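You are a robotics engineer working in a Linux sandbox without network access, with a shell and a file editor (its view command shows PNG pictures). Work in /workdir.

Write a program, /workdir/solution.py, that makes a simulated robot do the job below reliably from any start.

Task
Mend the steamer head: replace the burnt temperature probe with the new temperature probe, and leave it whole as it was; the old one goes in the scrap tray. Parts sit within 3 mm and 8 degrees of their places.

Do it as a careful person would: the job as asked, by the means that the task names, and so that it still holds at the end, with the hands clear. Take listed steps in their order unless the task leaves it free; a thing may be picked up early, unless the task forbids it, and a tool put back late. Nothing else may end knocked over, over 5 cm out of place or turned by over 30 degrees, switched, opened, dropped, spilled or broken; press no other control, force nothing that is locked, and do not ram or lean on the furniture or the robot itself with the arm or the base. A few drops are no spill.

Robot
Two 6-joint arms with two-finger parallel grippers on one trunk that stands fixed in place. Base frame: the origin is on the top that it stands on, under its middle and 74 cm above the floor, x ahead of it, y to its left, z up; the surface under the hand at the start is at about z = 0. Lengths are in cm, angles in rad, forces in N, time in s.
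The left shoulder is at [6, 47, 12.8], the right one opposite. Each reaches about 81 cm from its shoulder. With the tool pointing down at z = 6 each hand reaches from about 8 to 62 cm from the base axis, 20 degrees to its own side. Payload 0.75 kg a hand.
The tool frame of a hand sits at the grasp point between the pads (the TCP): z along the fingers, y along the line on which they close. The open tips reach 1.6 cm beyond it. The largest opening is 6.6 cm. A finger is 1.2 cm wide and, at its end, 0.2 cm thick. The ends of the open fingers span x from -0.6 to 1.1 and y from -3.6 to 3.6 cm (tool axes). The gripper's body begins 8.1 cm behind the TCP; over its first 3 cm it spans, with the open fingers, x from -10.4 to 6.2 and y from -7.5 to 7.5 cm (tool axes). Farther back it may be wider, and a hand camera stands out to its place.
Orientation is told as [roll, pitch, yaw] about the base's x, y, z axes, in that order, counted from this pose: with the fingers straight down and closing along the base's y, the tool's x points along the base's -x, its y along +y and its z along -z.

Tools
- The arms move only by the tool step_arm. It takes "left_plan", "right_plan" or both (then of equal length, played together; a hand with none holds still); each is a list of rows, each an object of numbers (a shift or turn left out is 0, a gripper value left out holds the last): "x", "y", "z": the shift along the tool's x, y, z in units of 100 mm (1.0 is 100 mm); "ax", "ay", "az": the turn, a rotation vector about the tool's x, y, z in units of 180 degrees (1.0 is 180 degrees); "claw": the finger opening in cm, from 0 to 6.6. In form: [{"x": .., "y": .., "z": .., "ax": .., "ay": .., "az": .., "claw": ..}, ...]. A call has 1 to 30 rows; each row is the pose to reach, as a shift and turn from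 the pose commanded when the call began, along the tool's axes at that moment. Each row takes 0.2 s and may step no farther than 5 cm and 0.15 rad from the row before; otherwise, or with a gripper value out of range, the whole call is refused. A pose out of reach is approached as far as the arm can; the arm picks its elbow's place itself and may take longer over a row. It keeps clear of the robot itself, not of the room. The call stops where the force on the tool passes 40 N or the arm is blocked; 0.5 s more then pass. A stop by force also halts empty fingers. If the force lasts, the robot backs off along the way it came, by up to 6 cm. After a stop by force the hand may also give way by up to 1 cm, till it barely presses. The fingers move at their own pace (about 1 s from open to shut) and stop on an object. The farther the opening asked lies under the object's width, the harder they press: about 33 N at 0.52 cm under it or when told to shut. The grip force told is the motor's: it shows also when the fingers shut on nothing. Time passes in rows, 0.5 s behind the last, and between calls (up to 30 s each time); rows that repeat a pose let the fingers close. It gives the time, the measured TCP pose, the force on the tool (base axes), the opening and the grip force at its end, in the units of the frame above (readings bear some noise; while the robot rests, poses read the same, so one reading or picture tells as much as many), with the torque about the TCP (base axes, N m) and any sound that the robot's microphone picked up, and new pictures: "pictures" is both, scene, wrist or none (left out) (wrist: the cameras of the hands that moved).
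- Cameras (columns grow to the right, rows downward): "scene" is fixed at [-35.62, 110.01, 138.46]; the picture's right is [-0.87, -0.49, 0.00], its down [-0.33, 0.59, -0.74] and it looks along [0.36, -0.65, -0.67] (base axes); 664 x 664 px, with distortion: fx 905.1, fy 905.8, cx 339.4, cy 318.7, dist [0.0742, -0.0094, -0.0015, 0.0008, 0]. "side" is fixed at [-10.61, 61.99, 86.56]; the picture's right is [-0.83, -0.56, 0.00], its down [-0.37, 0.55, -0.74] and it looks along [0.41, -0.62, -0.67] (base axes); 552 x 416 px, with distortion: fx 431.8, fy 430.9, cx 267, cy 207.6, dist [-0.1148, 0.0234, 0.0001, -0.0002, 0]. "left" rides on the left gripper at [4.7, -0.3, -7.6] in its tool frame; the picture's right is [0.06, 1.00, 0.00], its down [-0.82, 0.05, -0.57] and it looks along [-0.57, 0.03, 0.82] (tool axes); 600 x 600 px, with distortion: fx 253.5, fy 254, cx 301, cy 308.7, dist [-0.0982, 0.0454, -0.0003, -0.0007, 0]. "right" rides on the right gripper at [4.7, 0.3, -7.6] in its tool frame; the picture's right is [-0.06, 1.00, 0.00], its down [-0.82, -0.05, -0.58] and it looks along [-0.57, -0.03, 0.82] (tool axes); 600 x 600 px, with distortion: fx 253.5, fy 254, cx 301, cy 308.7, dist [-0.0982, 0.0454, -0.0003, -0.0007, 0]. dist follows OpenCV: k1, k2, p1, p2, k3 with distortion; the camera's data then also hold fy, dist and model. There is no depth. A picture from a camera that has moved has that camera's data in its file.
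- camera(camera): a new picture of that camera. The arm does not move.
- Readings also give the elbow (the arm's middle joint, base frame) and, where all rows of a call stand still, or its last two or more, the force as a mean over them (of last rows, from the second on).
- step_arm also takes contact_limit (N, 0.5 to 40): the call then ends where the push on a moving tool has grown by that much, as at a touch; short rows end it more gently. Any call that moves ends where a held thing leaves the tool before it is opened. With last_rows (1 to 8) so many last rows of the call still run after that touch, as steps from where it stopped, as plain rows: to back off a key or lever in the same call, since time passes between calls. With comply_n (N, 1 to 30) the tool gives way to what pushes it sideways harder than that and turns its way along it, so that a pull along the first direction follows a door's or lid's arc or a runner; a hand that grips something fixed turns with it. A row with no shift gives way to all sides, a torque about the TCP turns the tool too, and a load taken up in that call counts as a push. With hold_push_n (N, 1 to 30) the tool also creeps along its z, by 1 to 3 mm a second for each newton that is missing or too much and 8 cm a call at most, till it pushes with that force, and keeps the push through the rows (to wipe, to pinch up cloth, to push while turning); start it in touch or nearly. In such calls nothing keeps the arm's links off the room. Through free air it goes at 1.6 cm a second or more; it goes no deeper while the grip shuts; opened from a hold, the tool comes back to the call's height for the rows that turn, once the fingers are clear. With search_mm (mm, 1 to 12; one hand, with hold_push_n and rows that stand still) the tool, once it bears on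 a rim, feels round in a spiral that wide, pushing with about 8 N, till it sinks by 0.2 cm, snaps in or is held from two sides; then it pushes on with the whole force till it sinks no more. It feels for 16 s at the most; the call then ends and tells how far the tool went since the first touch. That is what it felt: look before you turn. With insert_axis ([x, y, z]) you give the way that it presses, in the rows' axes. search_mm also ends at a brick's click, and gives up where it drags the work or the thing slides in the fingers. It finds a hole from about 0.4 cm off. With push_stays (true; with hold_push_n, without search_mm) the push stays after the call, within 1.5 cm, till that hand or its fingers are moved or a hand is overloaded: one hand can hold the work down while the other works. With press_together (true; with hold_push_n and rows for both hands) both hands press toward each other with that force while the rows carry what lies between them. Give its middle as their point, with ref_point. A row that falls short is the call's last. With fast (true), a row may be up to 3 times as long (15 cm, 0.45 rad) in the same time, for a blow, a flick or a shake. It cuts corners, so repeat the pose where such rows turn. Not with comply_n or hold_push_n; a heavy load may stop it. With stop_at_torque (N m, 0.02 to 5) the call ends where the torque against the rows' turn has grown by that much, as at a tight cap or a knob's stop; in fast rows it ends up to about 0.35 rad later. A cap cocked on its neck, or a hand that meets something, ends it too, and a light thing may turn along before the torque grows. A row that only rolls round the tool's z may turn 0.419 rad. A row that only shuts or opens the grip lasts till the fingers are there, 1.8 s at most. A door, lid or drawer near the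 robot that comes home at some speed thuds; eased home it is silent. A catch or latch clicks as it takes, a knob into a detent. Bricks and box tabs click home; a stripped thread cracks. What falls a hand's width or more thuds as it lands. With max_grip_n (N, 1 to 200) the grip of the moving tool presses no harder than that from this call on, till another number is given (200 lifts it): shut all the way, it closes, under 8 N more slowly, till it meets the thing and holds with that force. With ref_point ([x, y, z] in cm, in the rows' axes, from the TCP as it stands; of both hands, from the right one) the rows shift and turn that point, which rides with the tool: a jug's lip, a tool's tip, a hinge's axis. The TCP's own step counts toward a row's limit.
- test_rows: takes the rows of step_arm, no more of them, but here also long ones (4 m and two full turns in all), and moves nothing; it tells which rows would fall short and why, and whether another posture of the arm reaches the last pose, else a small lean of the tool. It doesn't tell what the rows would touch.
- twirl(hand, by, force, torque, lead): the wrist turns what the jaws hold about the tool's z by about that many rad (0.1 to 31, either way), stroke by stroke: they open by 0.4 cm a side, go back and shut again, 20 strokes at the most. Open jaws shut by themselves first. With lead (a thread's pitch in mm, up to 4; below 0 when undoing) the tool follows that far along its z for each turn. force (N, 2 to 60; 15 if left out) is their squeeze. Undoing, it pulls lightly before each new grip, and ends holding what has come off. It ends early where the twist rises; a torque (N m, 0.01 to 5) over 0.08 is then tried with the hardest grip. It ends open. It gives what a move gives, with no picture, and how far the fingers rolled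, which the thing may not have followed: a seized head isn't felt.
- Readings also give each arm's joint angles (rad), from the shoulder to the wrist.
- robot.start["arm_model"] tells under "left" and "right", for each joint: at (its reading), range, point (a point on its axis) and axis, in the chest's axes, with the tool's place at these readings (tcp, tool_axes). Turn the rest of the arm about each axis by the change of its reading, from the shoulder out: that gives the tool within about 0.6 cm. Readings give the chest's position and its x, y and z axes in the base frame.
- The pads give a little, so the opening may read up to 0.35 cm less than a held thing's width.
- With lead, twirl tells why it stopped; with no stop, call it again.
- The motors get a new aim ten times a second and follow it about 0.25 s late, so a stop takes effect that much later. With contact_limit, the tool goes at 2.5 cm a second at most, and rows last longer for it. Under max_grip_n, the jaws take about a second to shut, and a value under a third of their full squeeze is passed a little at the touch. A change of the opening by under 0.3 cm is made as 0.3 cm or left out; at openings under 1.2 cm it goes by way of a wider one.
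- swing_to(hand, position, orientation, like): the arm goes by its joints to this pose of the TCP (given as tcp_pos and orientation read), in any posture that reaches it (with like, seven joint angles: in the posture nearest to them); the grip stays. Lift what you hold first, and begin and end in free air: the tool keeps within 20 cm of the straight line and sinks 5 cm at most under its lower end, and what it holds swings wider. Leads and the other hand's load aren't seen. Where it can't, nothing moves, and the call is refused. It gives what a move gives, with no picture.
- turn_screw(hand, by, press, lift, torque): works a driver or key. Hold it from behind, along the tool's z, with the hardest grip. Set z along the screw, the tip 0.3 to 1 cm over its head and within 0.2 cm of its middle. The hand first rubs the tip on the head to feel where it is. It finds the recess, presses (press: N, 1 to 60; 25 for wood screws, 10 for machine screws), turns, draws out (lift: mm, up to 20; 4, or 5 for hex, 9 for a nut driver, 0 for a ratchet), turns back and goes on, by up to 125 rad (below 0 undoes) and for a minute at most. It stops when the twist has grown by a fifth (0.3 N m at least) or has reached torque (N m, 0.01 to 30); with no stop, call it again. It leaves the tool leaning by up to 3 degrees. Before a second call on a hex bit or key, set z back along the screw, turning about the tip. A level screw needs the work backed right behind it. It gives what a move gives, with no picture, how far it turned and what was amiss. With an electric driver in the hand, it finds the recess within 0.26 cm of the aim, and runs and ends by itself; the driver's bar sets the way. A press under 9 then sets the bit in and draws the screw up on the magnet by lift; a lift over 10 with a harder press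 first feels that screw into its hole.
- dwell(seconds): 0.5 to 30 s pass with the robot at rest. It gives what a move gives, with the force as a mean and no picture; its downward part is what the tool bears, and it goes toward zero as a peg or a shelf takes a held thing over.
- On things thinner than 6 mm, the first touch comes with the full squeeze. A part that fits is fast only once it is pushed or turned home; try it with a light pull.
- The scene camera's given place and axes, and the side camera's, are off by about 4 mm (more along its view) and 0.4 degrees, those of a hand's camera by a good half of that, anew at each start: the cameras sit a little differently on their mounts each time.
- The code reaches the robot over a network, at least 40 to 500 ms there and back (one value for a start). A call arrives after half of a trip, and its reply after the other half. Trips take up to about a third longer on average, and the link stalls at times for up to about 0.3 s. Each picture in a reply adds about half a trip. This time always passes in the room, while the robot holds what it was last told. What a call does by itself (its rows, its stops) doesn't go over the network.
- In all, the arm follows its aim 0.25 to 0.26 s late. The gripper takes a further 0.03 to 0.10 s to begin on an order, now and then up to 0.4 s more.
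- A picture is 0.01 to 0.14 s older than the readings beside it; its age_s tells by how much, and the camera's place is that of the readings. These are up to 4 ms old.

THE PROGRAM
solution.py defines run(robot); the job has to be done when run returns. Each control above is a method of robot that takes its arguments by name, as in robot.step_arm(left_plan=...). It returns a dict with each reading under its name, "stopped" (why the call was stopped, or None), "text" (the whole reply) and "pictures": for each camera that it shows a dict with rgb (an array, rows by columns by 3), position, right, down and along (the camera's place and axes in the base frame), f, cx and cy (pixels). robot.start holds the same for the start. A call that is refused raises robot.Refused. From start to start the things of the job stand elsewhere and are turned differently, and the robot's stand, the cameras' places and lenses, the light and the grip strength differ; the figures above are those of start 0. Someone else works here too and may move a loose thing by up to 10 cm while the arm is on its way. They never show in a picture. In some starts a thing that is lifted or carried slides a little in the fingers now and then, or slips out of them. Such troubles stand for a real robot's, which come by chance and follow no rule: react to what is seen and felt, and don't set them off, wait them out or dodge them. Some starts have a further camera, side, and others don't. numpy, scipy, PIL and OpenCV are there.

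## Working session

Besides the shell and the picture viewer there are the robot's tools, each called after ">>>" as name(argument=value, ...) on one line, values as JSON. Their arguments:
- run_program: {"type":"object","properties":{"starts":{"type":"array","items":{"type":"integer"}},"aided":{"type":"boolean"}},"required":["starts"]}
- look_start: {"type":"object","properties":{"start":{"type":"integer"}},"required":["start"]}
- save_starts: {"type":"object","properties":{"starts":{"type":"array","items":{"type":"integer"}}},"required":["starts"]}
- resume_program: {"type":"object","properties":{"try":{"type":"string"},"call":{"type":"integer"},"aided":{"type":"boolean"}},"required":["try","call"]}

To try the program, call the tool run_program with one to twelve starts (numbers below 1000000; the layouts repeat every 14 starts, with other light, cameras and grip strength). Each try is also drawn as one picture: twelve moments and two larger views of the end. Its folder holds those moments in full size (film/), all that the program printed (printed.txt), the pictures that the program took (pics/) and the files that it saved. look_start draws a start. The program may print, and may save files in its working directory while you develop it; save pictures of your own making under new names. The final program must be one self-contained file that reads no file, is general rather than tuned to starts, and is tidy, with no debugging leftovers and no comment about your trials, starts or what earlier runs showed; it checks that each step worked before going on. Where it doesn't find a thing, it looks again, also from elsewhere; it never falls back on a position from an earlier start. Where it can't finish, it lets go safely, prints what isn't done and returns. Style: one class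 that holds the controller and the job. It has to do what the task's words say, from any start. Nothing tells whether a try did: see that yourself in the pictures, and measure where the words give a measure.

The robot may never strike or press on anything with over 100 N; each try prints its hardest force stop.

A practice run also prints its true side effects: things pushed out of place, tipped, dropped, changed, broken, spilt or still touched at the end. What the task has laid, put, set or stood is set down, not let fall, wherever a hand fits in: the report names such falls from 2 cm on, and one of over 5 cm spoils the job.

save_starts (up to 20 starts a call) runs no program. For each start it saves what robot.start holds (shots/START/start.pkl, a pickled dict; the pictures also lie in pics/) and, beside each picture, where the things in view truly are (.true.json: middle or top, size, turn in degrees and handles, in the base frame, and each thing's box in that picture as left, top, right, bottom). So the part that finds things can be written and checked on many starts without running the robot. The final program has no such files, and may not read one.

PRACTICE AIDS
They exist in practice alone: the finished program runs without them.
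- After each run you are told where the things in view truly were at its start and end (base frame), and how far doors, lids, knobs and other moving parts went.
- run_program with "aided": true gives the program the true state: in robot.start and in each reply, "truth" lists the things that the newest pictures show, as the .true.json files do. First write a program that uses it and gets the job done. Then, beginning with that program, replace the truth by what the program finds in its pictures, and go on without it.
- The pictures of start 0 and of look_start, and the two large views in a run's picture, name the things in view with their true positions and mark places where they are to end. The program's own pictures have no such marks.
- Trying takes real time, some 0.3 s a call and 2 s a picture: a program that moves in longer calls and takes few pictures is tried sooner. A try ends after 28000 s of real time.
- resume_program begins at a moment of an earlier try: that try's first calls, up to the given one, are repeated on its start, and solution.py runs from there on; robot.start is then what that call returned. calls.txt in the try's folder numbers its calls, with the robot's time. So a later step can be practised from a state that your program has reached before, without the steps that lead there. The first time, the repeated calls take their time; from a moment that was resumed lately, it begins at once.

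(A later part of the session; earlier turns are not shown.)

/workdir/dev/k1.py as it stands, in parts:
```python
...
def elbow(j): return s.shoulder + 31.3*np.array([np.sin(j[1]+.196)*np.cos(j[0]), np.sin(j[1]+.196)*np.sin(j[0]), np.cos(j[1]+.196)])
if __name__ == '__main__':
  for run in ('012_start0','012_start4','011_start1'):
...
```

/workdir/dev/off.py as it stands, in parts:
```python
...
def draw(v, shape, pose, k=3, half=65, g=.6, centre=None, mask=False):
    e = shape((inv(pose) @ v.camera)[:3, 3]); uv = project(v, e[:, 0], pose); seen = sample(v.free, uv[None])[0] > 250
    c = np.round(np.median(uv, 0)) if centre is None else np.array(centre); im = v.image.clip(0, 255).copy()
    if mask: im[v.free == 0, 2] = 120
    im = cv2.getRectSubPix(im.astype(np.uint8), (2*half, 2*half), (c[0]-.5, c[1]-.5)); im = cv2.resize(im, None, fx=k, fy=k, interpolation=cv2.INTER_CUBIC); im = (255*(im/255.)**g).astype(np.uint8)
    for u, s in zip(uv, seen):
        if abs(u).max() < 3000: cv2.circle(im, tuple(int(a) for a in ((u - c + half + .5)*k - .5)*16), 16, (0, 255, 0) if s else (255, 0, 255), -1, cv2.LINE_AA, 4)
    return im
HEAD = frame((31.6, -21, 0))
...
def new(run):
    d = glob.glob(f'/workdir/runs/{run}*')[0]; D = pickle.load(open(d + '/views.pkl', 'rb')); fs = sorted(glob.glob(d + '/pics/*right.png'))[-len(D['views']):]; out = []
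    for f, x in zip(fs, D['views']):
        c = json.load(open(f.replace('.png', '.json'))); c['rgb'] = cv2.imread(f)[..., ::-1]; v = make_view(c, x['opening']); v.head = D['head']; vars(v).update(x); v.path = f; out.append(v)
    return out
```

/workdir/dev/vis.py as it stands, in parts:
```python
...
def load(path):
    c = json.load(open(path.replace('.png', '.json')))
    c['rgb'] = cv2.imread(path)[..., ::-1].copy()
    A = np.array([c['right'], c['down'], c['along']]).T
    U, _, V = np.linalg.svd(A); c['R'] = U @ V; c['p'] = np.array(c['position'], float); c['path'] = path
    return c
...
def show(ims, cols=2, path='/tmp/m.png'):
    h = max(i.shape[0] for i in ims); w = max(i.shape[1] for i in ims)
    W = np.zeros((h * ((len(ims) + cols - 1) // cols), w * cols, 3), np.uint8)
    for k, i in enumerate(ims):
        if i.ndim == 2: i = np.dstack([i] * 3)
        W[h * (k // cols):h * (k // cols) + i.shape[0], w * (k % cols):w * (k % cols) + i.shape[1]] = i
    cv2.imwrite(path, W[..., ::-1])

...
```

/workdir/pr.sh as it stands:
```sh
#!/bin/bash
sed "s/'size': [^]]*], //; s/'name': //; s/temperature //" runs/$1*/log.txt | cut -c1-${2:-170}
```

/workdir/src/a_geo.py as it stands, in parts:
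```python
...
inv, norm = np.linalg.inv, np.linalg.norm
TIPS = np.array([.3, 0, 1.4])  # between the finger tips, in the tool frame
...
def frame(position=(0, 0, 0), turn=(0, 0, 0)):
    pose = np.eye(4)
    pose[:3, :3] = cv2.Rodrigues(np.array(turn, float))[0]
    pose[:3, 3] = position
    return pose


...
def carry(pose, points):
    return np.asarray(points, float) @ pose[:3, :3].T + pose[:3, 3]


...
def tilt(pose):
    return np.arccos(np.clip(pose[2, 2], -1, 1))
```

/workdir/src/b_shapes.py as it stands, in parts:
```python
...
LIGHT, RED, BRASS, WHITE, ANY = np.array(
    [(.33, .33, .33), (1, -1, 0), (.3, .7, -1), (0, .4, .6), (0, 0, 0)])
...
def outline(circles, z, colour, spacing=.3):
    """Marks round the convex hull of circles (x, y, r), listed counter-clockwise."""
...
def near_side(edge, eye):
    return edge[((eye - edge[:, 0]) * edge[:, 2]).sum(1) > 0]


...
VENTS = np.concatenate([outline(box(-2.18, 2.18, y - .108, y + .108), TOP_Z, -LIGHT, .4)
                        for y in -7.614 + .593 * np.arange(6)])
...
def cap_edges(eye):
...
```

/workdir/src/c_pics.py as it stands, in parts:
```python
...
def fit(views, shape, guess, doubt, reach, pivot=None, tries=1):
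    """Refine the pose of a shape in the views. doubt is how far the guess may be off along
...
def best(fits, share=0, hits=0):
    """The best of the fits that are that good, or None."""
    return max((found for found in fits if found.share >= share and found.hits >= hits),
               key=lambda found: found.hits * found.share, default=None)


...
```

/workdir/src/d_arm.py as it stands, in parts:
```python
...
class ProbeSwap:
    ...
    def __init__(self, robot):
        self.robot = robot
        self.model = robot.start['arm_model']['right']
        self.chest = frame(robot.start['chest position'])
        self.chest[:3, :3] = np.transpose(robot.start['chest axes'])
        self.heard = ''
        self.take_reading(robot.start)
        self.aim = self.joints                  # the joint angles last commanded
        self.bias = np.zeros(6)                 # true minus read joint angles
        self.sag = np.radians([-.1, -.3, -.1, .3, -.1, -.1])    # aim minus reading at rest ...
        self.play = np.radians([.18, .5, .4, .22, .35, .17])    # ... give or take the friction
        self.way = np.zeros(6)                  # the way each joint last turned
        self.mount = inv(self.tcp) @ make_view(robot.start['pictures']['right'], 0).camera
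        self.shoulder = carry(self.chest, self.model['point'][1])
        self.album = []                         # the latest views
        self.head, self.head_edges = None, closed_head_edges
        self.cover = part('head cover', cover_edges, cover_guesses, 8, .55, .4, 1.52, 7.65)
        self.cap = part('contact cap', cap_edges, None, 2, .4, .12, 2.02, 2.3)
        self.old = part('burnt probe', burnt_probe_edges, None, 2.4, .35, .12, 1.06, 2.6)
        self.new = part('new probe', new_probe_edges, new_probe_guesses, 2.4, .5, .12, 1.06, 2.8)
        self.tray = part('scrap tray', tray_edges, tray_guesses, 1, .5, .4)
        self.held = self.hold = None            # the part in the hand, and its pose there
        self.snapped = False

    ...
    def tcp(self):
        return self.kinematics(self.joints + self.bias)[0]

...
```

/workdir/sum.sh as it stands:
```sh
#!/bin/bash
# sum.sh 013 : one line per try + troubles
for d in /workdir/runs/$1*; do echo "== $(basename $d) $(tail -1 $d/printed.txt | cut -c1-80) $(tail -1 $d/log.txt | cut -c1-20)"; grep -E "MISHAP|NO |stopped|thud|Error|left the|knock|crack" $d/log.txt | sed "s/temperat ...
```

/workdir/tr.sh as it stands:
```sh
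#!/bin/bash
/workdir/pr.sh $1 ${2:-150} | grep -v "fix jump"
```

>>> run_program(starts=[8,9,10,11,12,13,14,15,16,17], aided=true)

```text
start 8: the program ran to its end; ended at 418 s after 223 calls; force stops 0; side effects: none; picture: runs/014_start8/film.png
truly, at the start (base frame, cm): new temperature probe middle [26.1, 7.0, 2.4], turned 12.0 degrees; head cover middle [31.6, -20.7, 6.7], turned -90.0 degrees; head scrap top [24.8, -42.8, 0.4], turned -104.0 degrees; machine base middle [35.1, 45.0, 2.3], turned -90.0 degrees; scrap tray middle [24.8, -42.8, 1.1], turned -104.0 degrees; wiring chart middle [63.5, 45.0, 13.3], turned -90.0 degrees; steamer head leaflet middle [55.1, -26.0, 13.3], turned -87.0 degrees; red lead middle [36.9, 24.5, 0.3]; red plug middle [28.0, 26.6, 0.7], turned 90.0 degrees; red plug middle [28.0, 22.4, 0.7], turned 90.0 degrees; green plug middle [28.0, 18.1, 0.7], turned 90.0 degrees; green lead middle [36.9, 16.0, 0.3]; green plug middle [28.0, 13.9, 0.7], turned 90.0 degrees
truly, at the end (base frame, cm): new temperature probe middle [31.6, -21.0, 3.8], turned 12.0 degrees; head cover middle [31.6, -20.7, 6.7], turned -90.0 degrees; burnt temperature probe middle [25.4, -42.5, 2.8], turned -88.0 degrees; head scrap top [25.1, -42.7, 0.4], turned -104.0 degrees; machine base middle [35.1, 45.0, 2.3], turned -90.0 degrees; steamer head leaflet middle [55.1, -26.0, 13.3], turned -87.0 degrees; probe holder middle [27.1, -0.8, 1.2], turned -103.0 degrees; scrap tray middle [25.1, -42.7, 1.1], turned -104.0 degrees; wiring chart middle [63.5, 45.0, 13.3], turned -90.0 degrees; red lead middle [36.9, 24.5, 0.3]; red plug middle [28.0, 26.6, 0.7], turned 90.0 degrees; red plug middle [28.0, 22.4, 0.7], turned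 90.0 degrees; green plug middle [28.0, 13.9, 0.7], turned 90.0 degrees; green plug middle [28.0, 18.1, 0.7], turned 90.0 degrees; green lead middle [36.9, 16.0, 0.3]
The head is mended.

start 9: the program ran to its end; ended at 434 s after 218 calls; force stops 0; side effects: none; picture: runs/014_start9/film.png
truly, at the start (base frame, cm): new temperature probe middle [35.3, -2.1, 2.4], turned 122.0 degrees; head cover middle [31.6, -20.7, 6.7], turned -90.0 degrees; head scrap top [23.7, -44.5, 0.4], turned -113.0 degrees; machine base middle [35.1, 45.0, 2.3], turned -90.0 degrees; scrap tray middle [23.7, -44.5, 1.1], turned -113.0 degrees; wiring chart middle [63.5, 45.0, 13.3], turned -90.0 degrees; red lead middle [36.9, 24.6, 0.3]; red plug middle [28.0, 26.6, 0.7], turned 90.0 degrees; steamer head leaflet middle [56.4, -22.7, 13.3], turned -104.0 degrees; red plug middle [28.0, 22.4, 0.7], turned 90.0 degrees; green plug middle [28.0, 18.1, 0.7], turned 90.0 degrees; green lead middle [36.9, 16.0, 0.3]
truly, at the end (base frame, cm): head cover middle [31.6, -20.7, 6.7], turned -90.0 degrees; head scrap top [23.9, -44.5, 0.4], turned -113.0 degrees; steamer head leaflet middle [56.4, -22.7, 13.3], turned -104.0 degrees; machine base middle [35.1, 45.0, 2.3], turned -90.0 degrees; probe holder middle [26.5, 1.3, 1.2], turned -67.0 degrees; scrap tray middle [23.9, -44.5, 1.1], turned -113.0 degrees; wiring chart middle [63.5, 45.0, 13.3], turned -90.0 degrees; red lead middle [36.9, 24.6, 0.3]; red plug middle [28.0, 26.6, 0.7], turned 90.0 degrees; green plug middle [28.0, 13.9, 0.7], turned 90.0 degrees; red plug middle [28.0, 22.4, 0.7], turned 90.0 degrees; green lead middle [36.9, 16.0, 0.3]; green plug middle [28.0, 18.1, 0.7], turned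 90.0 degrees
The head is mended.

start 10: the program ran to its end; ended at 481 s after 238 calls; force stops 0; side effects: none; picture: runs/014_start10/film.png
truly, at the start (base frame, cm): new temperature probe middle [37.4, 0.1, 2.4], turned 154.0 degrees; head cover middle [31.6, -20.7, 6.7], turned -90.0 degrees; head scrap top [23.3, -44.0, 0.4], turned -100.0 degrees; machine base middle [35.1, 45.0, 2.3], turned -90.0 degrees; wiring chart middle [63.5, 45.0, 13.3], turned -90.0 degrees; scrap tray middle [23.3, -44.0, 1.1], turned -100.0 degrees; red lead middle [36.9, 24.6, 0.3]; red plug middle [28.0, 26.6, 0.7], turned 90.0 degrees; steamer head leaflet middle [56.7, -14.5, 13.3], turned -82.0 degrees; red plug middle [28.0, 22.4, 0.7], turned 90.0 degrees; green plug middle [28.0, 18.1, 0.7], turned 90.0 degrees; green lead middle [36.9, 16.0, 0.3]; green plug middle [28.0, 13.9, 0.7], turned 90.0 degrees
truly, at the end (base frame, cm): new temperature probe middle [31.6, -21.0, 3.8], turned 153.0 degrees; head cover middle [31.6, -20.7, 6.7], turned -90.0 degrees; burnt temperature probe middle [23.8, -44.0, 2.8], turned -89.0 degrees; head scrap top [23.5, -44.0, 0.4], turned -100.0 degrees; machine base middle [35.1, 45.0, 2.3], turned -90.0 degrees; steamer head leaflet middle [56.7, -14.5, 13.3], turned -82.0 degrees; scrap tray middle [23.5, -44.0, 1.1], turned -100.0 degrees; probe holder middle [22.8, 3.3, 1.2], turned -66.0 degrees; wiring chart middle [63.5, 45.0, 13.3], turned -90.0 degrees; red lead middle [36.9, 24.6, 0.3]; red plug middle [28.0, 26.6, 0.7], turned 90.0 degrees; green plug middle [28.0, 13.9, 0.7], turned 90.0 degrees; red plug middle [28.0, 22.4, 0.7], turned 90.0 degrees; green lead middle [36.9, 16.0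, 0.3]; green plug middle [28.0, 18.1, 0.7], turned 90.0 degrees
On the way to press on the cover: a part slipped out of the fingers.
The head is mended.

start 11: the program ran to its end; ended at 373 s after 220 calls; force stops 0; side effects: none; picture: runs/014_start11/film.png
truly, at the start (base frame, cm): new temperature probe middle [27.1, -2.0, 2.4], turned -112.0 degrees; head cover middle [31.6, -20.7, 6.7], turned -90.0 degrees; head scrap top [25.2, -42.8, 0.4], turned -78.0 degrees; machine base middle [35.1, 45.0, 2.3], turned -90.0 degrees; scrap tray middle [25.2, -42.8, 1.1], turned -78.0 degrees; wiring chart middle [63.5, 45.0, 13.3], turned -90.0 degrees; red lead middle [36.9, 24.6, 0.3]; red plug middle [28.0, 26.6, 0.7], turned 90.0 degrees; red plug middle [28.0, 22.4, 0.7], turned 90.0 degrees; green plug middle [28.0, 18.1, 0.7], turned 90.0 degrees; green lead middle [36.9, 16.0, 0.3]
truly, at the end (base frame, cm): new temperature probe middle [31.6, -21.0, 3.8], turned -111.0 degrees; head cover middle [31.6, -20.7, 6.7], turned -90.0 degrees; burnt temperature probe middle [25.7, -42.7, 2.8], turned -89.0 degrees; head scrap top [25.3, -42.8, 0.4], turned -78.0 degrees; probe holder middle [35.0, 1.0, 1.2], turned -124.0 degrees; scrap tray middle [25.3, -42.8, 1.1], turned -78.0 degrees; machine base middle [35.1, 45.0, 2.3], turned -90.0 degrees; steamer head leaflet middle [58.7, -12.1, 13.3], turned -101.0 degrees; wiring chart middle [63.5, 45.0, 13.3], turned -90.0 degrees; red lead middle [36.9, 24.6, 0.3]; red plug middle [28.0, 26.6, 0.7], turned 90.0 degrees; green plug middle [28.0, 13.9, 0.7], turned 90.0 degrees; red plug middle [28.0, 22.4, 0.7], turned 90.0 degrees; green lead middle [36.9, 16.0, 0.3];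 green plug middle [28.0, 18.1, 0.7], turned 90.0 degrees
The head is mended.

start 12: the program ran to its end; ended at 472 s after 233 calls; force stops 0; side effects: none; picture: runs/014_start12/film.png
truly, at the start (base frame, cm): new temperature probe middle [26.8, 8.5, 2.4], turned -172.0 degrees; head cover middle [31.6, -20.7, 6.7], turned -90.0 degrees; head scrap top [32.9, -46.4, 0.4], turned -50.0 degrees; machine base middle [35.1, 45.0, 2.3], turned -90.0 degrees; scrap tray middle [32.9, -46.4, 1.1], turned -50.0 degrees; wiring chart middle [63.5, 45.0, 13.3], turned -90.0 degrees; red lead middle [36.9, 24.6, 0.3]; red plug middle [28.0, 26.6, 0.7], turned 90.0 degrees; red plug middle [28.0, 22.4, 0.7], turned 90.0 degrees; green plug middle [28.0, 18.1, 0.7], turned 90.0 degrees; green lead middle [36.9, 16.0, 0.3]; steamer head leaflet middle [59.1, -9.3, 13.3], turned -85.0 degrees; green plug middle [28.0, 13.9, 0.7], turned 90.0 degrees
truly, at the end (base frame, cm): new temperature probe middle [31.6, -21.0, 3.8], turned -173.0 degrees; head cover middle [31.6, -20.7, 6.7], turned -90.0 degrees; burnt temperature probe middle [33.1, -46.1, 2.8], turned -89.0 degrees; head scrap top [33.0, -46.3, 0.4], turned -50.0 degrees; machine base middle [35.1, 45.0, 2.3], turned -90.0 degrees; probe holder middle [37.0, -1.9, 1.2], turned -77.0 degrees; wiring chart middle [63.5, 45.0, 13.3], turned -90.0 degrees; scrap tray middle [33.0, -46.3, 1.1], turned -50.0 degrees; steamer head leaflet middle [59.1, -9.3, 13.3], turned -85.0 degrees; red lead middle [36.9, 24.6, 0.3]; red plug middle [28.0, 26.6, 0.7], turned 90.0 degrees; red plug middle [28.0, 22.4, 0.7], turned 90.0 degrees; green plug middle [28.0, 13.9, 0.7], turned 90.0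 degrees; green plug middle [28.0, 18.1, 0.7], turned 90.0 degrees; green lead middle [36.9, 16.0, 0.3]
The head is mended.

start 13: the program ran to its end; ended at 787 s after 407 calls; force stops 2, the hardest at 98 N; side effects: none; picture: runs/014_start13/film.png
truly, at the start (base frame, cm): new temperature probe middle [35.2, 2.3, 2.4], turned 27.0 degrees; head cover middle [31.6, -20.7, 6.7], turned -90.0 degrees; head scrap top [22.3, -42.5, 0.4], turned -70.0 degrees; machine base middle [35.1, 45.0, 2.3], turned -90.0 degrees; scrap tray middle [22.3, -42.5, 1.1], turned -70.0 degrees; wiring chart middle [63.5, 45.0, 13.3], turned -90.0 degrees; red lead middle [36.9, 24.5, 0.3]; red plug middle [28.0, 26.6, 0.7], turned 90.0 degrees; red plug middle [28.0, 22.4, 0.7], turned 90.0 degrees; green plug middle [28.0, 18.1, 0.7], turned 90.0 degrees; green lead middle [36.9, 16.0, 0.3]; steamer head leaflet middle [56.4, -14.8, 13.3], turned -92.0 degrees; green plug middle [28.0, 13.9, 0.7], turned 90.0 degrees
truly, at the end (base frame, cm): new temperature probe middle [31.9, -26.0, 1.9], turned 11.0 degrees; contact cap middle [32.4, -23.2, 3.6], turned -84.0 degrees; head cover middle [15.2, -20.6, 2.2], turned -90.0 degrees; burnt temperature probe middle [22.7, -42.4, 2.8], turned -91.0 degrees; head scrap top [22.5, -42.5, 0.4], turned -70.0 degrees; green plug middle [28.0, 13.9, 0.7], turned 90.0 degrees; probe holder middle [29.6, 3.5, 1.2], turned -103.0 degrees; green plug middle [28.0, 18.1, 0.7], turned 90.0 degrees; red plug middle [28.0, 22.4, 0.7], turned 90.0 degrees; green lead middle [36.9, 16.0, 0.3]; red plug middle [28.0, 26.6, 0.7], turned 90.0 degrees; machine base middle [35.1, 45.0, 2.3], turned -90.0 degrees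; red lead middle [36.9, 24.5, 0.3]; wiring chart middle [63.5, 45.0, 13.3], turned -90.0 degrees; red probe wire middle [30.1, -17.7, 3.6]; steamer head leaflet middle [56.4, -14.8, 13.3], turned -92.0 degrees
On the way to press on the contact cap: the contact cap does not go home.
On the way to press on the contact cap: the contact cap was not found.
On the way to press on the contact cap: the contact cap was not found.
On the way to press on the contact cap: the contact cap was not found.
On the way to press on the contact cap: the contact cap was not found.
On the way to press on the contact cap: the contact cap was not found.
Not done: press on the contact cap; press on the cover

start 14: the program ran to its end; ended at 434 s after 216 calls; force stops 0; side effects: none; picture: runs/014_start14/film.png
truly, at the start (base frame, cm): new temperature probe middle [46.0, -1.9, 2.4], turned 42.0 degrees; head cover middle [31.6, -20.7, 6.7], turned -90.0 degrees; head scrap top [21.7, -42.0, 0.4], turned -96.0 degrees; machine base middle [35.1, 45.0, 2.3], turned -90.0 degrees; wiring chart middle [63.5, 45.0, 13.3], turned -90.0 degrees; red lead middle [36.9, 24.5, 0.3]; red plug middle [28.0, 26.6, 0.7], turned 90.0 degrees; red plug middle [28.0, 22.4, 0.7], turned 90.0 degrees; green plug middle [28.0, 18.1, 0.7], turned 90.0 degrees; scrap tray middle [21.7, -42.0, 1.1], turned -96.0 degrees; green lead middle [36.9, 16.0, 0.3]; steamer head leaflet middle [54.9, -32.0, 13.3], turned -96.0 degrees; green plug middle [28.0, 13.9, 0.7], turned 90.0 degrees
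truly, at the end (base frame, cm): new temperature probe middle [31.6, -21.0, 3.8], turned 55.0 degrees; head cover middle [31.6, -20.7, 6.7], turned -90.0 degrees; burnt temperature probe middle [22.1, -41.9, 2.8], turned -91.0 degrees; head scrap top [21.8, -42.0, 0.4], turned -96.0 degrees; machine base middle [35.1, 45.0, 2.3], turned -90.0 degrees; wiring chart middle [63.5, 45.0, 13.3], turned -90.0 degrees; steamer head leaflet middle [54.9, -32.0, 13.3], turned -96.0 degrees; scrap tray middle [21.8, -42.0, 1.1], turned -96.0 degrees; probe holder middle [38.4, 1.8, 1.2], turned -105.0 degrees; red lead middle [36.9, 24.5, 0.3]; red plug middle [28.0, 26.6, 0.7], turned 90.0 degrees; red plug middle [28.0, 22.4, 0.7], turned 90.0 degrees; green plug middle [28.0, 18.1, 0.7], turned 90.0 degrees; green lead middle [36.9, 16.0, 0.3]; green plug middle [28.0, 13.9, 0.7], turned 90.0 degrees
The head is mended.

start 15: the program ran to its end; ended at 434 s after 208 calls; force stops 0; side effects: none; picture: runs/014_start15/film.png
truly, at the start (base frame, cm): new temperature probe middle [34.8, -3.2, 2.4], turned -6.0 degrees; head cover middle [31.6, -20.7, 6.7], turned -90.0 degrees; head scrap top [28.1, -43.3, 0.4], turned -86.0 degrees; machine base middle [35.1, 45.0, 2.3], turned -90.0 degrees; scrap tray middle [28.1, -43.3, 1.1], turned -86.0 degrees; wiring chart middle [63.5, 45.0, 13.3], turned -90.0 degrees; red lead middle [36.9, 24.6, 0.3]; red plug middle [28.0, 26.6, 0.7], turned 90.0 degrees; steamer head leaflet middle [59.1, -17.9, 13.3], turned -101.0 degrees; red plug middle [28.0, 22.4, 0.7], turned 90.0 degrees; green plug middle [28.0, 18.1, 0.7], turned 90.0 degrees; green lead middle [36.9, 16.0, 0.3]
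truly, at the end (base frame, cm): new temperature probe middle [31.6, -20.9, 3.8], turned -10.0 degrees; head cover middle [31.6, -20.7, 6.7], turned -90.0 degrees; burnt temperature probe middle [28.3, -43.0, 2.8], turned -112.0 degrees; head scrap top [28.1, -43.3, 0.4], turned -86.0 degrees; scrap tray middle [28.1, -43.3, 1.1], turned -86.0 degrees; machine base middle [35.1, 45.0, 2.3], turned -90.0 degrees; steamer head leaflet middle [59.1, -17.9, 13.3], turned -101.0 degrees; probe holder middle [33.7, 4.0, 1.2], turned -89.0 degrees; wiring chart middle [63.5, 45.0, 13.3], turned -90.0 degrees; red lead middle [36.9, 24.6, 0.3]; red plug middle [28.0, 26.6, 0.7], turned 90.0 degrees; green plug middle [28.0, 13.9, 0.7], turned 90.0 degrees; red plug middle [28.0, 22.4, 0.7], turned 90.0 degrees; green lead middle [36.9, 16.0, 0.3]; green plug middle [28.0, 18.1, 0.7], turned 90.0 degrees
CRASH

start 16: the program ran to its end; ended at 490 s after 219 calls; force stops 0; side effects: none; picture: runs/014_start16/film.png
truly, at the start (base frame, cm): new temperature probe middle [21.2, -1.0, 2.4], turned -82.0 degrees; head cover middle [31.6, -20.7, 6.7], turned -90.0 degrees; head scrap top [24.7, -41.6, 0.4], turned -83.0 degrees; machine base middle [35.1, 45.0, 2.3], turned -90.0 degrees; scrap tray middle [24.7, -41.6, 1.1], turned -83.0 degrees; wiring chart middle [63.5, 45.0, 13.3], turned -90.0 degrees; steamer head leaflet middle [54.1, -29.1, 13.3], turned -102.0 degrees; red lead middle [36.9, 24.6, 0.3]; red plug middle [28.0, 26.6, 0.7], turned 90.0 degrees; red plug middle [28.0, 22.4, 0.7], turned 90.0 degrees; green plug middle [28.0, 18.1, 0.7], turned 90.0 degrees; green lead middle [36.9, 16.0, 0.3]; green plug middle [28.0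, 13.9, 0.7], turned 90.0 degrees; probe holder middle [38.2, 2.8, 1.2], turned -55.0 degrees
truly, at the end (base frame, cm): new temperature probe middle [31.6, -21.0, 3.8], turned -83.0 degrees; head cover middle [31.6, -20.7, 6.7], turned -90.0 degrees; burnt temperature probe middle [24.9, -41.6, 2.8], turned -90.0 degrees; head scrap top [24.8, -41.6, 0.4], turned -83.0 degrees; machine base middle [35.1, 45.0, 2.3], turned -90.0 degrees; steamer head leaflet middle [54.1, -29.1, 13.3], turned -102.0 degrees; scrap tray middle [24.8, -41.6, 1.1], turned -83.0 degrees; wiring chart middle [63.5, 45.0, 13.3], turned -90.0 degrees; probe holder middle [38.2, 2.8, 1.2], turned -55.0 degrees; red lead middle [36.9, 24.6, 0.3]; red plug middle [28.0, 26.6, 0.7], turned 90.0 degrees; red plug middle [28.0, 22.4, 0.7], turned 90.0 degrees; green plug middle [28.0, 18.1, 0.7], turned 90.0 degrees; green lead middle [36.9, 16.0, 0.3]; green plug middle [28.0, 13.9, 0.7], turned 90.0 degrees
The head is mended.

start 17: the program ran to its end; ended at 406 s after 215 calls; force stops 0; side effects: none; picture: runs/014_start17/film.png
truly, at the start (base frame, cm): new temperature probe middle [25.8, 10.1, 2.4], turned -74.0 degrees; head cover middle [31.6, -20.7, 6.7], turned -90.0 degrees; head scrap top [23.5, -42.1, 0.4], turned -102.0 degrees; machine base middle [35.1, 45.0, 2.3], turned -90.0 degrees; wiring chart middle [63.5, 45.0, 13.3], turned -90.0 degrees; scrap tray middle [23.5, -42.1, 1.1], turned -102.0 degrees; steamer head leaflet middle [58.1, -32.3, 13.3], turned -88.0 degrees; red lead middle [36.9, 24.6, 0.3]; red plug middle [28.0, 26.6, 0.7], turned 90.0 degrees; red plug middle [28.0, 22.4, 0.7], turned 90.0 degrees; green plug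 middle [28.0, 18.1, 0.7], turned 90.0 degrees; green lead middle [36.9, 16.0, 0.3]
truly, at the end (base frame, cm): new temperature probe middle [31.6, -21.0, 3.8], turned -74.0 degrees; head cover middle [31.6, -20.7, 6.7], turned -90.0 degrees; burnt temperature probe middle [23.9, -42.0, 2.8], turned -89.0 degrees; head scrap top [23.8, -42.1, 0.4], turned -102.0 degrees; probe holder middle [36.0, -0.5, 1.2], turned -124.0 degrees; scrap tray middle [23.8, -42.1, 1.1], turned -102.0 degrees; machine base middle [35.1, 45.0, 2.3], turned -90.0 degrees; steamer head leaflet middle [58.1, -32.3, 13.3], turned -88.0 degrees; wiring chart middle [63.5, 45.0, 13.3], turned -90.0 degrees; red lead middle [36.9, 24.6, 0.3]; red plug middle [28.0, 26.6, 0.7], turned 90.0 degrees; green plug middle [28.0, 13.9, 0.7], turned 90.0 degrees; red plug middle [28.0, 22.4, 0.7], turned 90.0 degrees; green lead middle [36.9, 16.0, 0.3]; green plug middle [28.0, 18.1, 0.7], turned 90.0 degrees
The head is mended.
```

```bash
cd /workdir && ./tr.sh 014_start13 175 | sed -n '/put in the new probe/,$p' | head -36; tail -12 runs/014_start15/log.txt | cut -c1-170; ./sum.sh 014 130 3 | grep -v start13 | head -40
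```

```text
118 ==== put in the new probe t 233.2
124 confirm new probe ok [0.67, 0.67] [35.17  2.28  2.01] tilt 1 yaw -91 | true@124 [35.2, 2.3, 2.4] 0 27.0
130 taken new probe 1.04 slant 0.30 yaw 1.57 [35.15  2.35  2.01] tilt 0 yaw -91 | true@130 [35.2, 2.3, 2.4] 0 27.0
138 hold 0.66 28 change [-0.02 -0.05  0.15] [-0.1  0.9  0.3] [ 31.62 -20.94   6.74] tilt 1 yaw -91 | true@138 [31.6, -21.3, 6.9] 1 28.0
151 lowered to -0.20
158 confirm new probe ok [0.74, 0.72] [ 31.66 -20.97   3.88] tilt 0 yaw -90 | true@158 [31.6, -21.0, 3.8] 0 29.0
158 ==== press on the contact cap t 320.8
164 confirm contact cap ok [0.65, 0.54] [ 31.74 -17.29   3.74] tilt 22 yaw -91 | true@164 [31.7, -17.3, 3.8] 23 -90.0
170 taken contact cap 2.02 slant 0.38 yaw 1.57 [ 31.74 -17.27   3.72] tilt 22 yaw -91 | true@170 [31.9, -17.3, 3.8] 22 -91.0
176 hold 0.27 18 change [0. 0. 0.] [0. 0. 0.] [ 31.59 -20.98   9.03] tilt 0 yaw -90 | true@176 [31.7, -21.6, 9.0] 23 -90.0
180 lowered to 3.84
181 hold 0.31 20 change [0. 0. 0.] [0. 0. 0.] [ 31.74 -20.58   8.45] tilt 1 yaw -90 | true@181 [31.8, -21.2, 8.5] 22 -90.0
183 hold 0.27 17 change [0. 0. 0.] [0. 0. 0.] [ 31.52 -20.81   9.17] tilt 0 yaw -90 | true@183 [31.6, -21.5, 9.2] 23 -90.0
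186 lowered to 3.82
187 hold 0.27 17 change [0. 0. 0.] [0. 0. 0.] [ 31.72 -20.65   8.44] tilt 0 yaw -90 | true@187 [31.8, -21.3, 8.5] 23 -90.0
189 hold 0.27 17 change [0. 0. 0.] [0. 0. 0.] [ 31.58 -20.75   9.15] tilt 0 yaw -90 | true@189 [31.7, -21.4, 9.2] 23 -90.0
197 !! t 387.5 None stopped in row 3 (right hand): the force on the tool passed its limit at 63 N (the reading at [ 32.08 -20.88   6.22]
197 lowered to 0.93
198 !! t 388.5 None stopped in row 1 (right hand): the force on the tool passed its limit at 98 N (the reading at [ 32.24 -20.87   6.61]
198 hold 0.19 10 change [0. 0. 0.] [0. 0. 0.] [ 32.13 -20.88   5.95] tilt 0 yaw -90 | true@198 [32.2, -22.3, 8.0] 83 -44.0
198 MISHAP the contact cap does not go home
210 lowered to -3.01
220 confirm contact cap NO [0.12, 0.08] [ 32.35 -20.67   2.95] tilt 1 yaw -90 | true@220 [32.4, -23.2, 3.6] 30 -84.0
250 MISHAP the contact cap was not found
258 confirm contact cap NO [0.12, 0.08] [ 32.35 -20.67   2.95] tilt 1 yaw -90 | true@258 [32.4, -23.2, 3.6] 30 -84.0
287 MISHAP the contact cap was not found
295 confirm contact cap NO [0.12, 0.09] [ 32.35 -20.67   2.95] tilt 1 yaw -90 | true@295 [32.4, -23.2, 3.6] 30 -84.0
325 MISHAP the contact cap was not found
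333 confirm contact cap NO [0.12, 0.11] [ 32.35 -20.67   2.95] tilt 1 yaw -90 | true@333 [32.4, -23.2, 3.6] 30 -84.0
363 MISHAP the contact cap was not found
371 confirm contact cap NO [0.14, 0.09] [ 32.35 -20.67   2.95] tilt 1 yaw -90 | true@371 [32.4, -23.2, 3.6] 30 -84.0
401 MISHAP the contact cap was not found
407 end t 786.4 head [ 30.97 -20.56   0.  ] 0.7 cpu 47
           ~~~~~~~~~^^^^^^^^^^^^^^^^^^^^^^^^^^^^^^^^^^^^^^^^^^^
  File "solution.py", line 596, in send
    self.take_reading(self.robot.step_arm(right_plan=rows, **options))
                      ~~~~~~~~~~~~~~~~~~~^^^^^^^^^^^^^^^^^^^^^^^^^^^^
    return self._answer()
           ~~~~~~~~~~~~^^
Refused: 6.61 is not a number from 0 to 6.6

207 end t 433.9 head [ 31.56 -21.19   0.  ] -1.0 cpu 35
== 014_start10 The head is mended. 238 end t 480.9 head
194 !! t 398.0 None stopped in row 7 (right hand): the held thing left the tool; the commanded pose is now the at [ 15.46 -20.5   
194 MISHAP a part slipped out of the fingers
201 confirm head cover NO [0.11, 0.12] [ 14.93 -20.18   9.53] tilt 0 yaw -90 | true@201 [14.8, -19.6, 2.2] 0 -87.0
== 014_start11 The head is mended. 220 end t 373.4 head
== 014_start12 The head is mended. 233 end t 471.4 head
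116 confirm new probe NO [0.32, 0.2] [ 32.57 -12.     1.85] tilt 96 yaw 6 | true@116 [26.8, 8.5, 2.4] 0 -172.0
197 !! t 387.5 None stopped in row 3 (right hand): the force on the tool passed its limit at 63 N (the reading at [ 32.08 -20.88  
198 !! t 388.5 None stopped in row 1 (right hand): the force on the tool passed its limit at 98 N (the reading at [ 32.24 -20.87  
198 MISHAP the contact cap does not go home
== 014_start14 The head is mended. 216 end t 434.3 head
== 014_start15 CRASH 207 end t 433.9 head
== 014_start16 The head is mended. 219 end t 489.7 head
== 014_start17 The head is mended. 215 end t 406.1 head
== 014_start8 The head is mended. 223 end t 417.7 head
186 confirm head cover NO [0.03, 0.04] [ 15.08 -20.66   2.2 ] tilt 0 yaw -90 | true@186 [11.5, -11.0, 2.2] 0 -89.0
== 014_start9 The head is mended. 218 end t 434.1 head
```

```bash
cd /workdir/dev && cat > v1.py <<'E'
from off import *
run=sys.argv[1]; ns=list(map(int,sys.argv[2].split(','))); c=tuple(map(int,sys.argv[3].split(','))); half=int(sys.argv[4]); k=float(sys.argv[5])
V=new(run); ims=[]
S={'contact cap':cap_edges,'new probe':new_probe_edges,'burnt probe':burnt_probe_edges,'head cover':cover_edges}
for n in ns:
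    v=max((v for v in V if v.n<=n),key=lambda v:v.n)
    im=draw(v,S[v.held] if v.held else (lambda e:VENTS[:1]),v.tcp@v.hold if v.held else frame((0,0,-99)),k=k,half=half,centre=c); cv2.putText(im,str(v.n),(2,14),0,.5,(255,255,0)); ims.append(im)
show(ims,min(len(ims),int(1000/(2*half*k))))
E
python3 v1.py 014_start13 164,168,176,181,189,198 305,290 110 1.5; sed -n 190,200p ../runs/014_start13/calls.txt | cut -c1-300
```

```text
190 377.7 s step_arm
191 379.1 s step_arm
192 380.5 s step_arm
193 381.9 s step_arm
194 383.3 s step_arm
195 384.7 s step_arm
196 386.1 s step_arm
197 387.5 s step_arm
198 388.5 s step_arm
199 390.6 s step_arm
200 392.0 s step_arm
```

View /tmp/m.png

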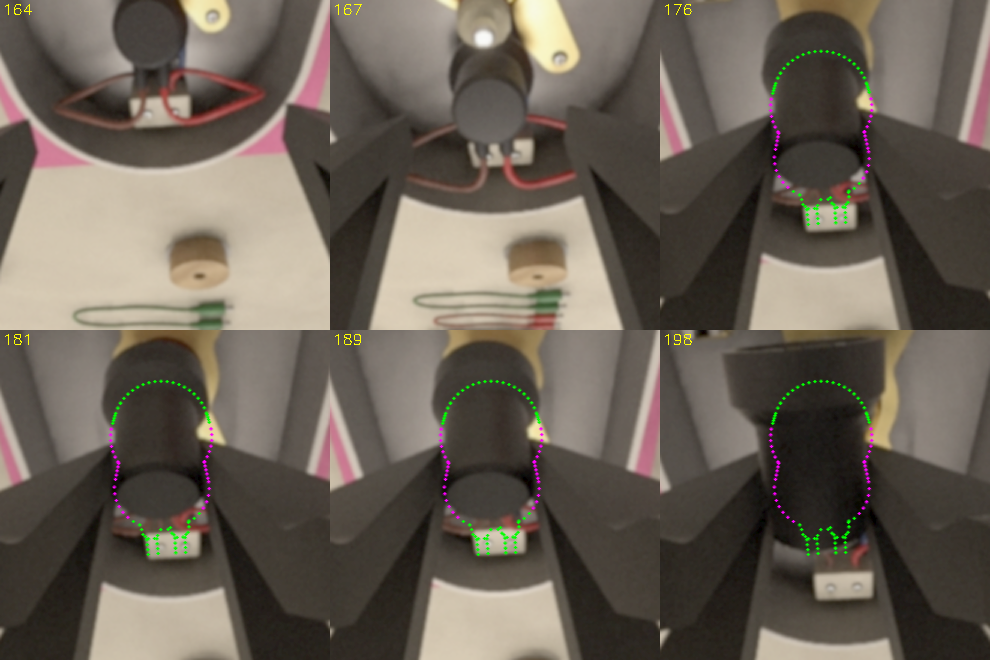

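```bash
cd /workdir && ./tr.sh 014_start13 150 | sed -n '1,/put in the new probe/p' | tail -16; grep -o "stopped in row.*" runs/014_start13/printed.txt | head -2; cd dev; cat > g1.py <<'E'
from off import *
import off
S={'contact cap':'cap_edges','new probe':'new_probe_edges','head cover':'cover_edges'}
C={'head cover': (0, .3, 6.7), 'contact cap': (0, .2, 2)}
def cases(name):
    out=[]
    for d in sorted(glob.glob('/workdir/runs/01[2-9]_*')):
        D=pickle.load(open(d+'/views.pkl','rb'))
        if any(x.get('held')==name for x in D['views']):
            for v in new(os.path.basename(d)+'/'):
                t=[t for t in v.truth or [] if t['name'].replace('temperature ','')==name]
                if v.held==name and t: v.t=t[0]; v.run=os.path.basename(d); out.append(v)
    return out
if __name__=='__main__':
    for name in S: c=cases(name); pickle.dump(c,open('/tmp/held_%s.pkl'%name[:3],'wb')); print(name,len(c))
E
sed -i "s#d = glob.glob(f'/workdir/runs/{run}\*')\[0\]#d = (glob.glob(f'/workdir/runs/{run}') or glob.glob(f'/workdir/runs/{run}*'))[0]#" off.py; python3 g1.py
```

```text
 32 lowered to 0.01
 39 confirm head cover ok [0.85, 0.9] [ 15.17 -20.6    2.34] tilt 0 yaw -90 | true@39 [15.2, -20.6, 2.2] 0 -90.0
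 39 ==== pull off the contact cap t 69.8
 45 confirm contact cap ok [0.75, 0.69] [ 31.62 -20.76   4.51] tilt 0 yaw -90 | true@45 [31.6, -20.8, 4.6] 0 -90.0
 51 taken contact cap 2.02 slant 0.00 yaw 1.58 [ 31.62 -20.75   4.47] tilt 0 yaw -90 | true@51 [31.6, -20.8, 4.6] 0 -90.0
 52 !! t 98.1 pop None at [ 31.54 -20.77   5.35]
 62 lowered to -0.18
 69 confirm contact cap ok [0.63, 0.56] [ 31.73 -17.3    3.77] tilt 22 yaw -91 | true@69 [31.7, -17.3, 3.8] 23 -90.0
 69 ==== put the burnt probe in the scrap tray t 129.2
 85 confirm scrap tray ok [0.96, 0.94] [ 22.39 -42.59   1.08] tilt 0 yaw 21 | true@85 [22.3, -42.5, 1.1] 0 -70.0
 90 confirm burnt probe ok [0.68, 0.6] [ 31.6  -20.92   3.9 ] tilt 1 yaw -90 | true@90 [31.6, -21.0, 3.8] 0 -91.0
 99 taken burnt probe 1.04 slant 0.02 yaw 1.58 [ 31.6  -20.91   3.95] tilt 1 yaw -90 | true@99 [31.6, -21.0, 3.8] 1 -90.0
107 lowered to 0.32
114 confirm scrap tray ok [0.97, 0.94] [ 22.49 -42.63   1.16] tilt 0 yaw 21 | true@114 [22.5, -42.5, 1.1] 0 -70.0
118 confirm burnt probe ok [0.83, 0.91] [ 22.8  -42.44   2.9 ] tilt 0 yaw -91 | true@118 [22.7, -42.4, 2.8] 0 -91.0
118 ==== put in the new probe t 233.2
contact cap 22
new probe 17
head cover 43
```

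```bash
cd /workdir/dev && cat > g2.py <<'E'
from off import *
import off
name=sys.argv[1]; V=pickle.load(open('/tmp/held_%s.pkl'%name,'rb'))
def cap2(eye):
    top=near_side(outline([(0,0,.97)],3.98,LIGHT,.15),eye)
    return np.concatenate([cap_edges(eye), top[:len(top)*int(eye[2]>4.5)]])
C={'hea': (0, .3, 6.7), 'con': (0, .2, 2),'new':(0,0,2.3)}[name]
def wide(v,shape,turns):
    pivot=v.tcp@frame(TIPS-Z)
    return [fit([v],shape,pivot@frame(turn=a*Y)@inv(pivot)@v.tcp@v.hold,(.2,.06,.25,.02,.08,.03),7,pivot,6) for a in turns]
for v in V[::(3 if name=='hea' else 1)]:
    out='%s %3d true tilt %2d'%(v.run[-8:],v.n,v.t['tilt'])
    for shape in {'con':(cap_edges,cap2),'new':(new_probe_edges,),'hea':(cover_edges,)}[name]:
        fs=wide(v,shape,(0,-.2,.2,-.4,.4,-.6,.6)); f=best(fs); T=HEAD@inv(v.head)@f.pose
        out+=' | %s best %.2f %d tilt %2.0f e %s'%(' '.join('%2d'%(100*x.share) for x in fs),f.share,f.hits,np.degrees(tilt(T)),(carry(T,C)-v.t['centre']).round(1))
    print(out)
E
python3 g2.py con | sed 's/|.*best\(.*\)|/|\1|/'
```

```text
2_start4 200 true tilt  0 | 0.59 38 tilt  6 e [-0.   0.1  0. ] | 52 53 53 25 28 21 33 best 0.54 40 tilt  6 e [-0.   0.1  0. ]
3_start0 214 true tilt  1 | 0.54 34 tilt  6 e [ 0.   0.1 -0. ] | 51 52 29 25 28 28 24 best 0.52 38 tilt  5 e [0. 0. 0.]
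3_start2 171 true tilt  1 | 0.62 40 tilt  3 e [-0.  -0.1  0. ] | 57 57 56 37 22 28 25 best 0.58 42 tilt  4 e [-0.  -0.1  0.1]
3_start3 188 true tilt  1 | 0.77 52 tilt  2 e [ 0.  -0.  -0.1] | 66 66 64 31 24 29 25 best 0.66 52 tilt  2 e [ 0.   0.  -0.2]
3_start5 178 true tilt  0 | 0.65 41 tilt  4 e [-0.  -0.1  0. ] | 59 59 59 27 25 20 24 best 0.60 44 tilt  4 e [-0.  -0.1  0.1]
3_start6 182 true tilt  1 | 0.66 45 tilt  2 e [ 0. -0. -0.] | 57 56 58 30 24 26 25 best 0.58 47 tilt  0 e [ 0.   0.  -0.1]
3_start7 175 true tilt  2 | 0.72 47 tilt  5 e [ 0.1 -0.1  0.1] | 67 67 65 38 21 25 26 best 0.67 50 tilt  5 e [ 0.1 -0.1  0.1]
_start10 154 true tilt  1 | 0.59 38 tilt  4 e [-0. -0.  0.] | 54 55 51 25 26 24 32 best 0.55 41 tilt  4 e [-0. -0.  0.]
_start11 163 true tilt  1 | 0.55 39 tilt  3 e [-0. -0.  0.] | 50 48 53 33 25 34 28 best 0.54 46 tilt  0 e [-0.   0.  -0.1]
_start12 174 true tilt  1 | 0.68 42 tilt  2 e [-0. -0. -0.] | 63 62 62 32 22 27 26 best 0.63 45 tilt  4 e [-0.  -0.1  0.1]
_start13 176 true tilt 23 | 0.83 50 tilt 22 e [-0.   0.  -0.1] | 25 25 87 12 88 14 87 best 0.88 60 tilt 24 e [-0.   0.1 -0.2]
_start13 181 true tilt 22 | 0.72 44 tilt 21 e [ 0.   0.  -0.1] | 29 28 76 15 76 16 76 best 0.77 53 tilt 23 e [ 0.   0.1 -0.2]
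_start13 183 true tilt 23 | 0.88 53 tilt 22 e [-0.   0.1 -0.1] | 23 23 88 18 89 17 89 best 0.89 61 tilt 24 e [ 0.   0.1 -0.2]
_start13 187 true tilt 23 | 0.79 46 tilt 22 e [-0.   0.  -0.1] | 23 26 82 15 82 13 82 best 0.82 56 tilt 24 e [ 0.   0.1 -0.2]
_start13 189 true tilt 23 | 0.88 52 tilt 22 e [-0.1  0.  -0.1] | 27 23 87 13 88 15 88 best 0.88 61 tilt 24 e [-0.   0.1 -0.2]
_start13 198 true tilt 83 | 0.26 13 tilt 36 e [-0.1  0.8 -1.2] | 17 10 14 16 16 21 21 best 0.22 13 tilt 36 e [-0.1  0.8 -1.2]
_start14 158 true tilt  1 | 0.59 44 tilt  2 e [ 0.   0.1 -0. ] | 54 55 55 34 26 26 30 best 0.56 46 tilt  1 e [0.  0.1 0. ]
_start15 153 true tilt  1 | 0.64 41 tilt  3 e [ 0.   0.1 -0.1] | 55 56 55 32 25 39 33 best 0.56 42 tilt  6 e [-0.   0.1 -0.1]
_start16 159 true tilt  1 | 0.58 38 tilt  4 e [ 0.  0. -0.] | 51 51 51 29 20 34 28 best 0.51 40 tilt  1 e [ 0.1  0.1 -0.1]
_start17 158 true tilt  1 | 0.62 39 tilt  4 e [ 0.  -0.1  0. ] | 54 55 51 31 19 33 20 best 0.56 41 tilt  4 e [ 0.  -0.1  0.1]
4_start8 158 true tilt  0 | 0.56 37 tilt  7 e [-0.  -0.   0.2] | 48 49 47 32 21 36 22 best 0.50 37 tilt  6 e [-0.   0.   0.1]
4_start9 157 true tilt  1 | 0.57 33 tilt  6 e [-0.   0.1 -0.1] | 51 23 42 27 26 25 28 best 0.52 36 tilt  6 e [-0.   0.1 -0. ]
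```

```bash
cd /workdir/dev && cat > g3.py <<'E'
from off import *
V=pickle.load(open('/tmp/held_con.pkl','rb')); ims=[]
for v in [V[i] for i in (0,3,20,21)]:
    T=v.head@inv(HEAD)@frame(v.t['centre'])@frame((0,-.2,-2))
    pivot=v.tcp@frame(TIPS-Z); f=fit([v],cap_edges,v.tcp@v.hold,(.2,.06,.25,.02,.08,.03),7,pivot,6)
    ims.append(draw(v,lambda e:cap_edges(e)[::2],f.pose,k=1.9,half=65,centre=(305,282),g=.5))
    ims.append(draw(v,lambda e:cap_edges(e)[::2],v.tcp@v.hold,k=1.9,half=65,centre=(305,282),g=.5))
show(ims[::2]+ims[1::2],4)
E
python3 g3.py
```

```text
(no output)
```

View /tmp/m.png

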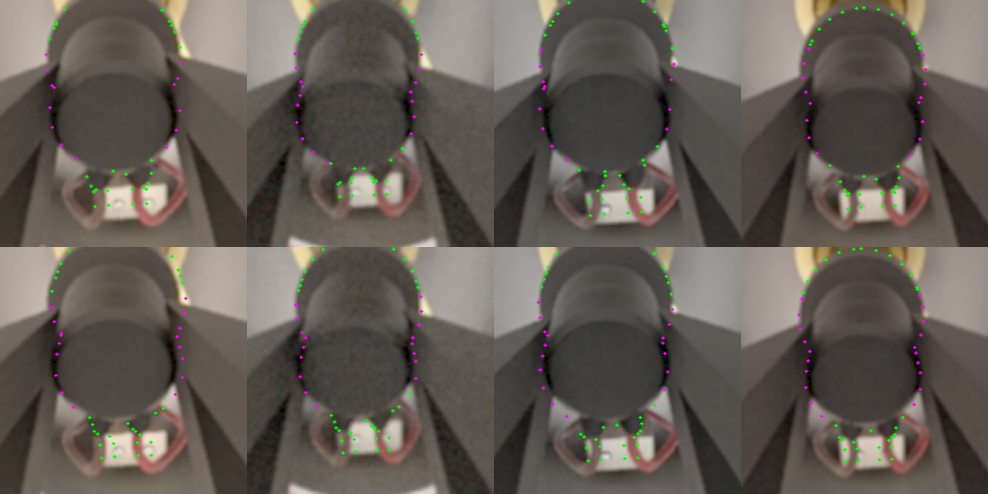

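```bash
cd /workdir/dev && cat > g4.py <<'E'
from off import *
V=[v for v in pickle.load(open('/tmp/held_con.pkl','rb')) if v.t['tilt']<60]
def mk(r,z,col):
    def f(eye):
        top=near_side(outline([(0,0,r)],z,col,.15),eye)
        return np.concatenate([cap_edges(eye), top])
    return f
for name,shape,d in (('base',cap_edges,.08),('base.03',cap_edges,.03),('any .94',mk(.94,3.99,ANY),.08),('any 1.0',mk(1.,3.92,ANY),.08),('any 1.08',mk(1.08,3.82,ANY),.08),('any 1.08 .03',mk(1.08,3.82,ANY),.03)):
    R=[]
    for v in V:
        pivot=v.tcp@frame(TIPS-Z); a=-.4*(v.t['tilt']>15)
        f=best([fit([v],shape,pivot@frame(turn=s*a*Y)@inv(pivot)@v.tcp@v.hold,(.2,.06,.25,.02,d,.03),7,pivot,6) for s in ((1,-1) if a else (1,))]); T=HEAD@inv(v.head)@f.pose
        R.append((np.degrees(tilt(T))-v.t['tilt'],100*f.share))
    print(name); print(np.array(R).T.round().astype(int))
E
python3 g4.py
```

```text
base
[[ 5  3  2  1  4  1  2  1  2  1 -1 -1 -1 -1 -1  2  5  2  2  6  5]
 [55 53 62 77 65 66 71 57 55 68 83 72 88 79 88 59 58 56 58 53 57]]
base.03
[[ 2  0  1  0  1  0 -1  0  0 -1 -1 -1 -1 -1 -1  0  0  0  0  1 -1]
 [52 46 59 78 61 66 68 55 56 68 86 74 89 79 88 61 59 55 57 50 53]]
any .94
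[[ 1  2  0  0  1  0  1  0  1  0  0  0  0  0  0  0  2  0  0  6  0]
 [56 52 64 77 62 67 72 61 58 71 88 77 91 83 90 62 57 59 63 52 56]]
any 1.0
[[ 0  3  2  1  3  0 -1  0  0  0  3  3 -3  3 -3  0 -1  0  0  2  3]
 [57 53 63 71 64 61 70 58 55 70 85 72 83 79 85 62 58 57 60 54 56]]
any 1.08
[[ 1  1  0  0  1  0 -1  0  2  1  0  1  0  0  0  0  0  0  0  1  1]
 [55 48 62 73 61 63 71 55 55 67 83 69 89 80 86 59 56 55 59 52 54]]
any 1.08 .03
[[ 1  0  0  0  1  0 -1  0  0  1  0  1  0  0  0  0  0  0  0  1  0]
 [55 50 62 73 61 62 71 54 58 68 83 69 89 80 86 59 55 55 59 52 54]]
```

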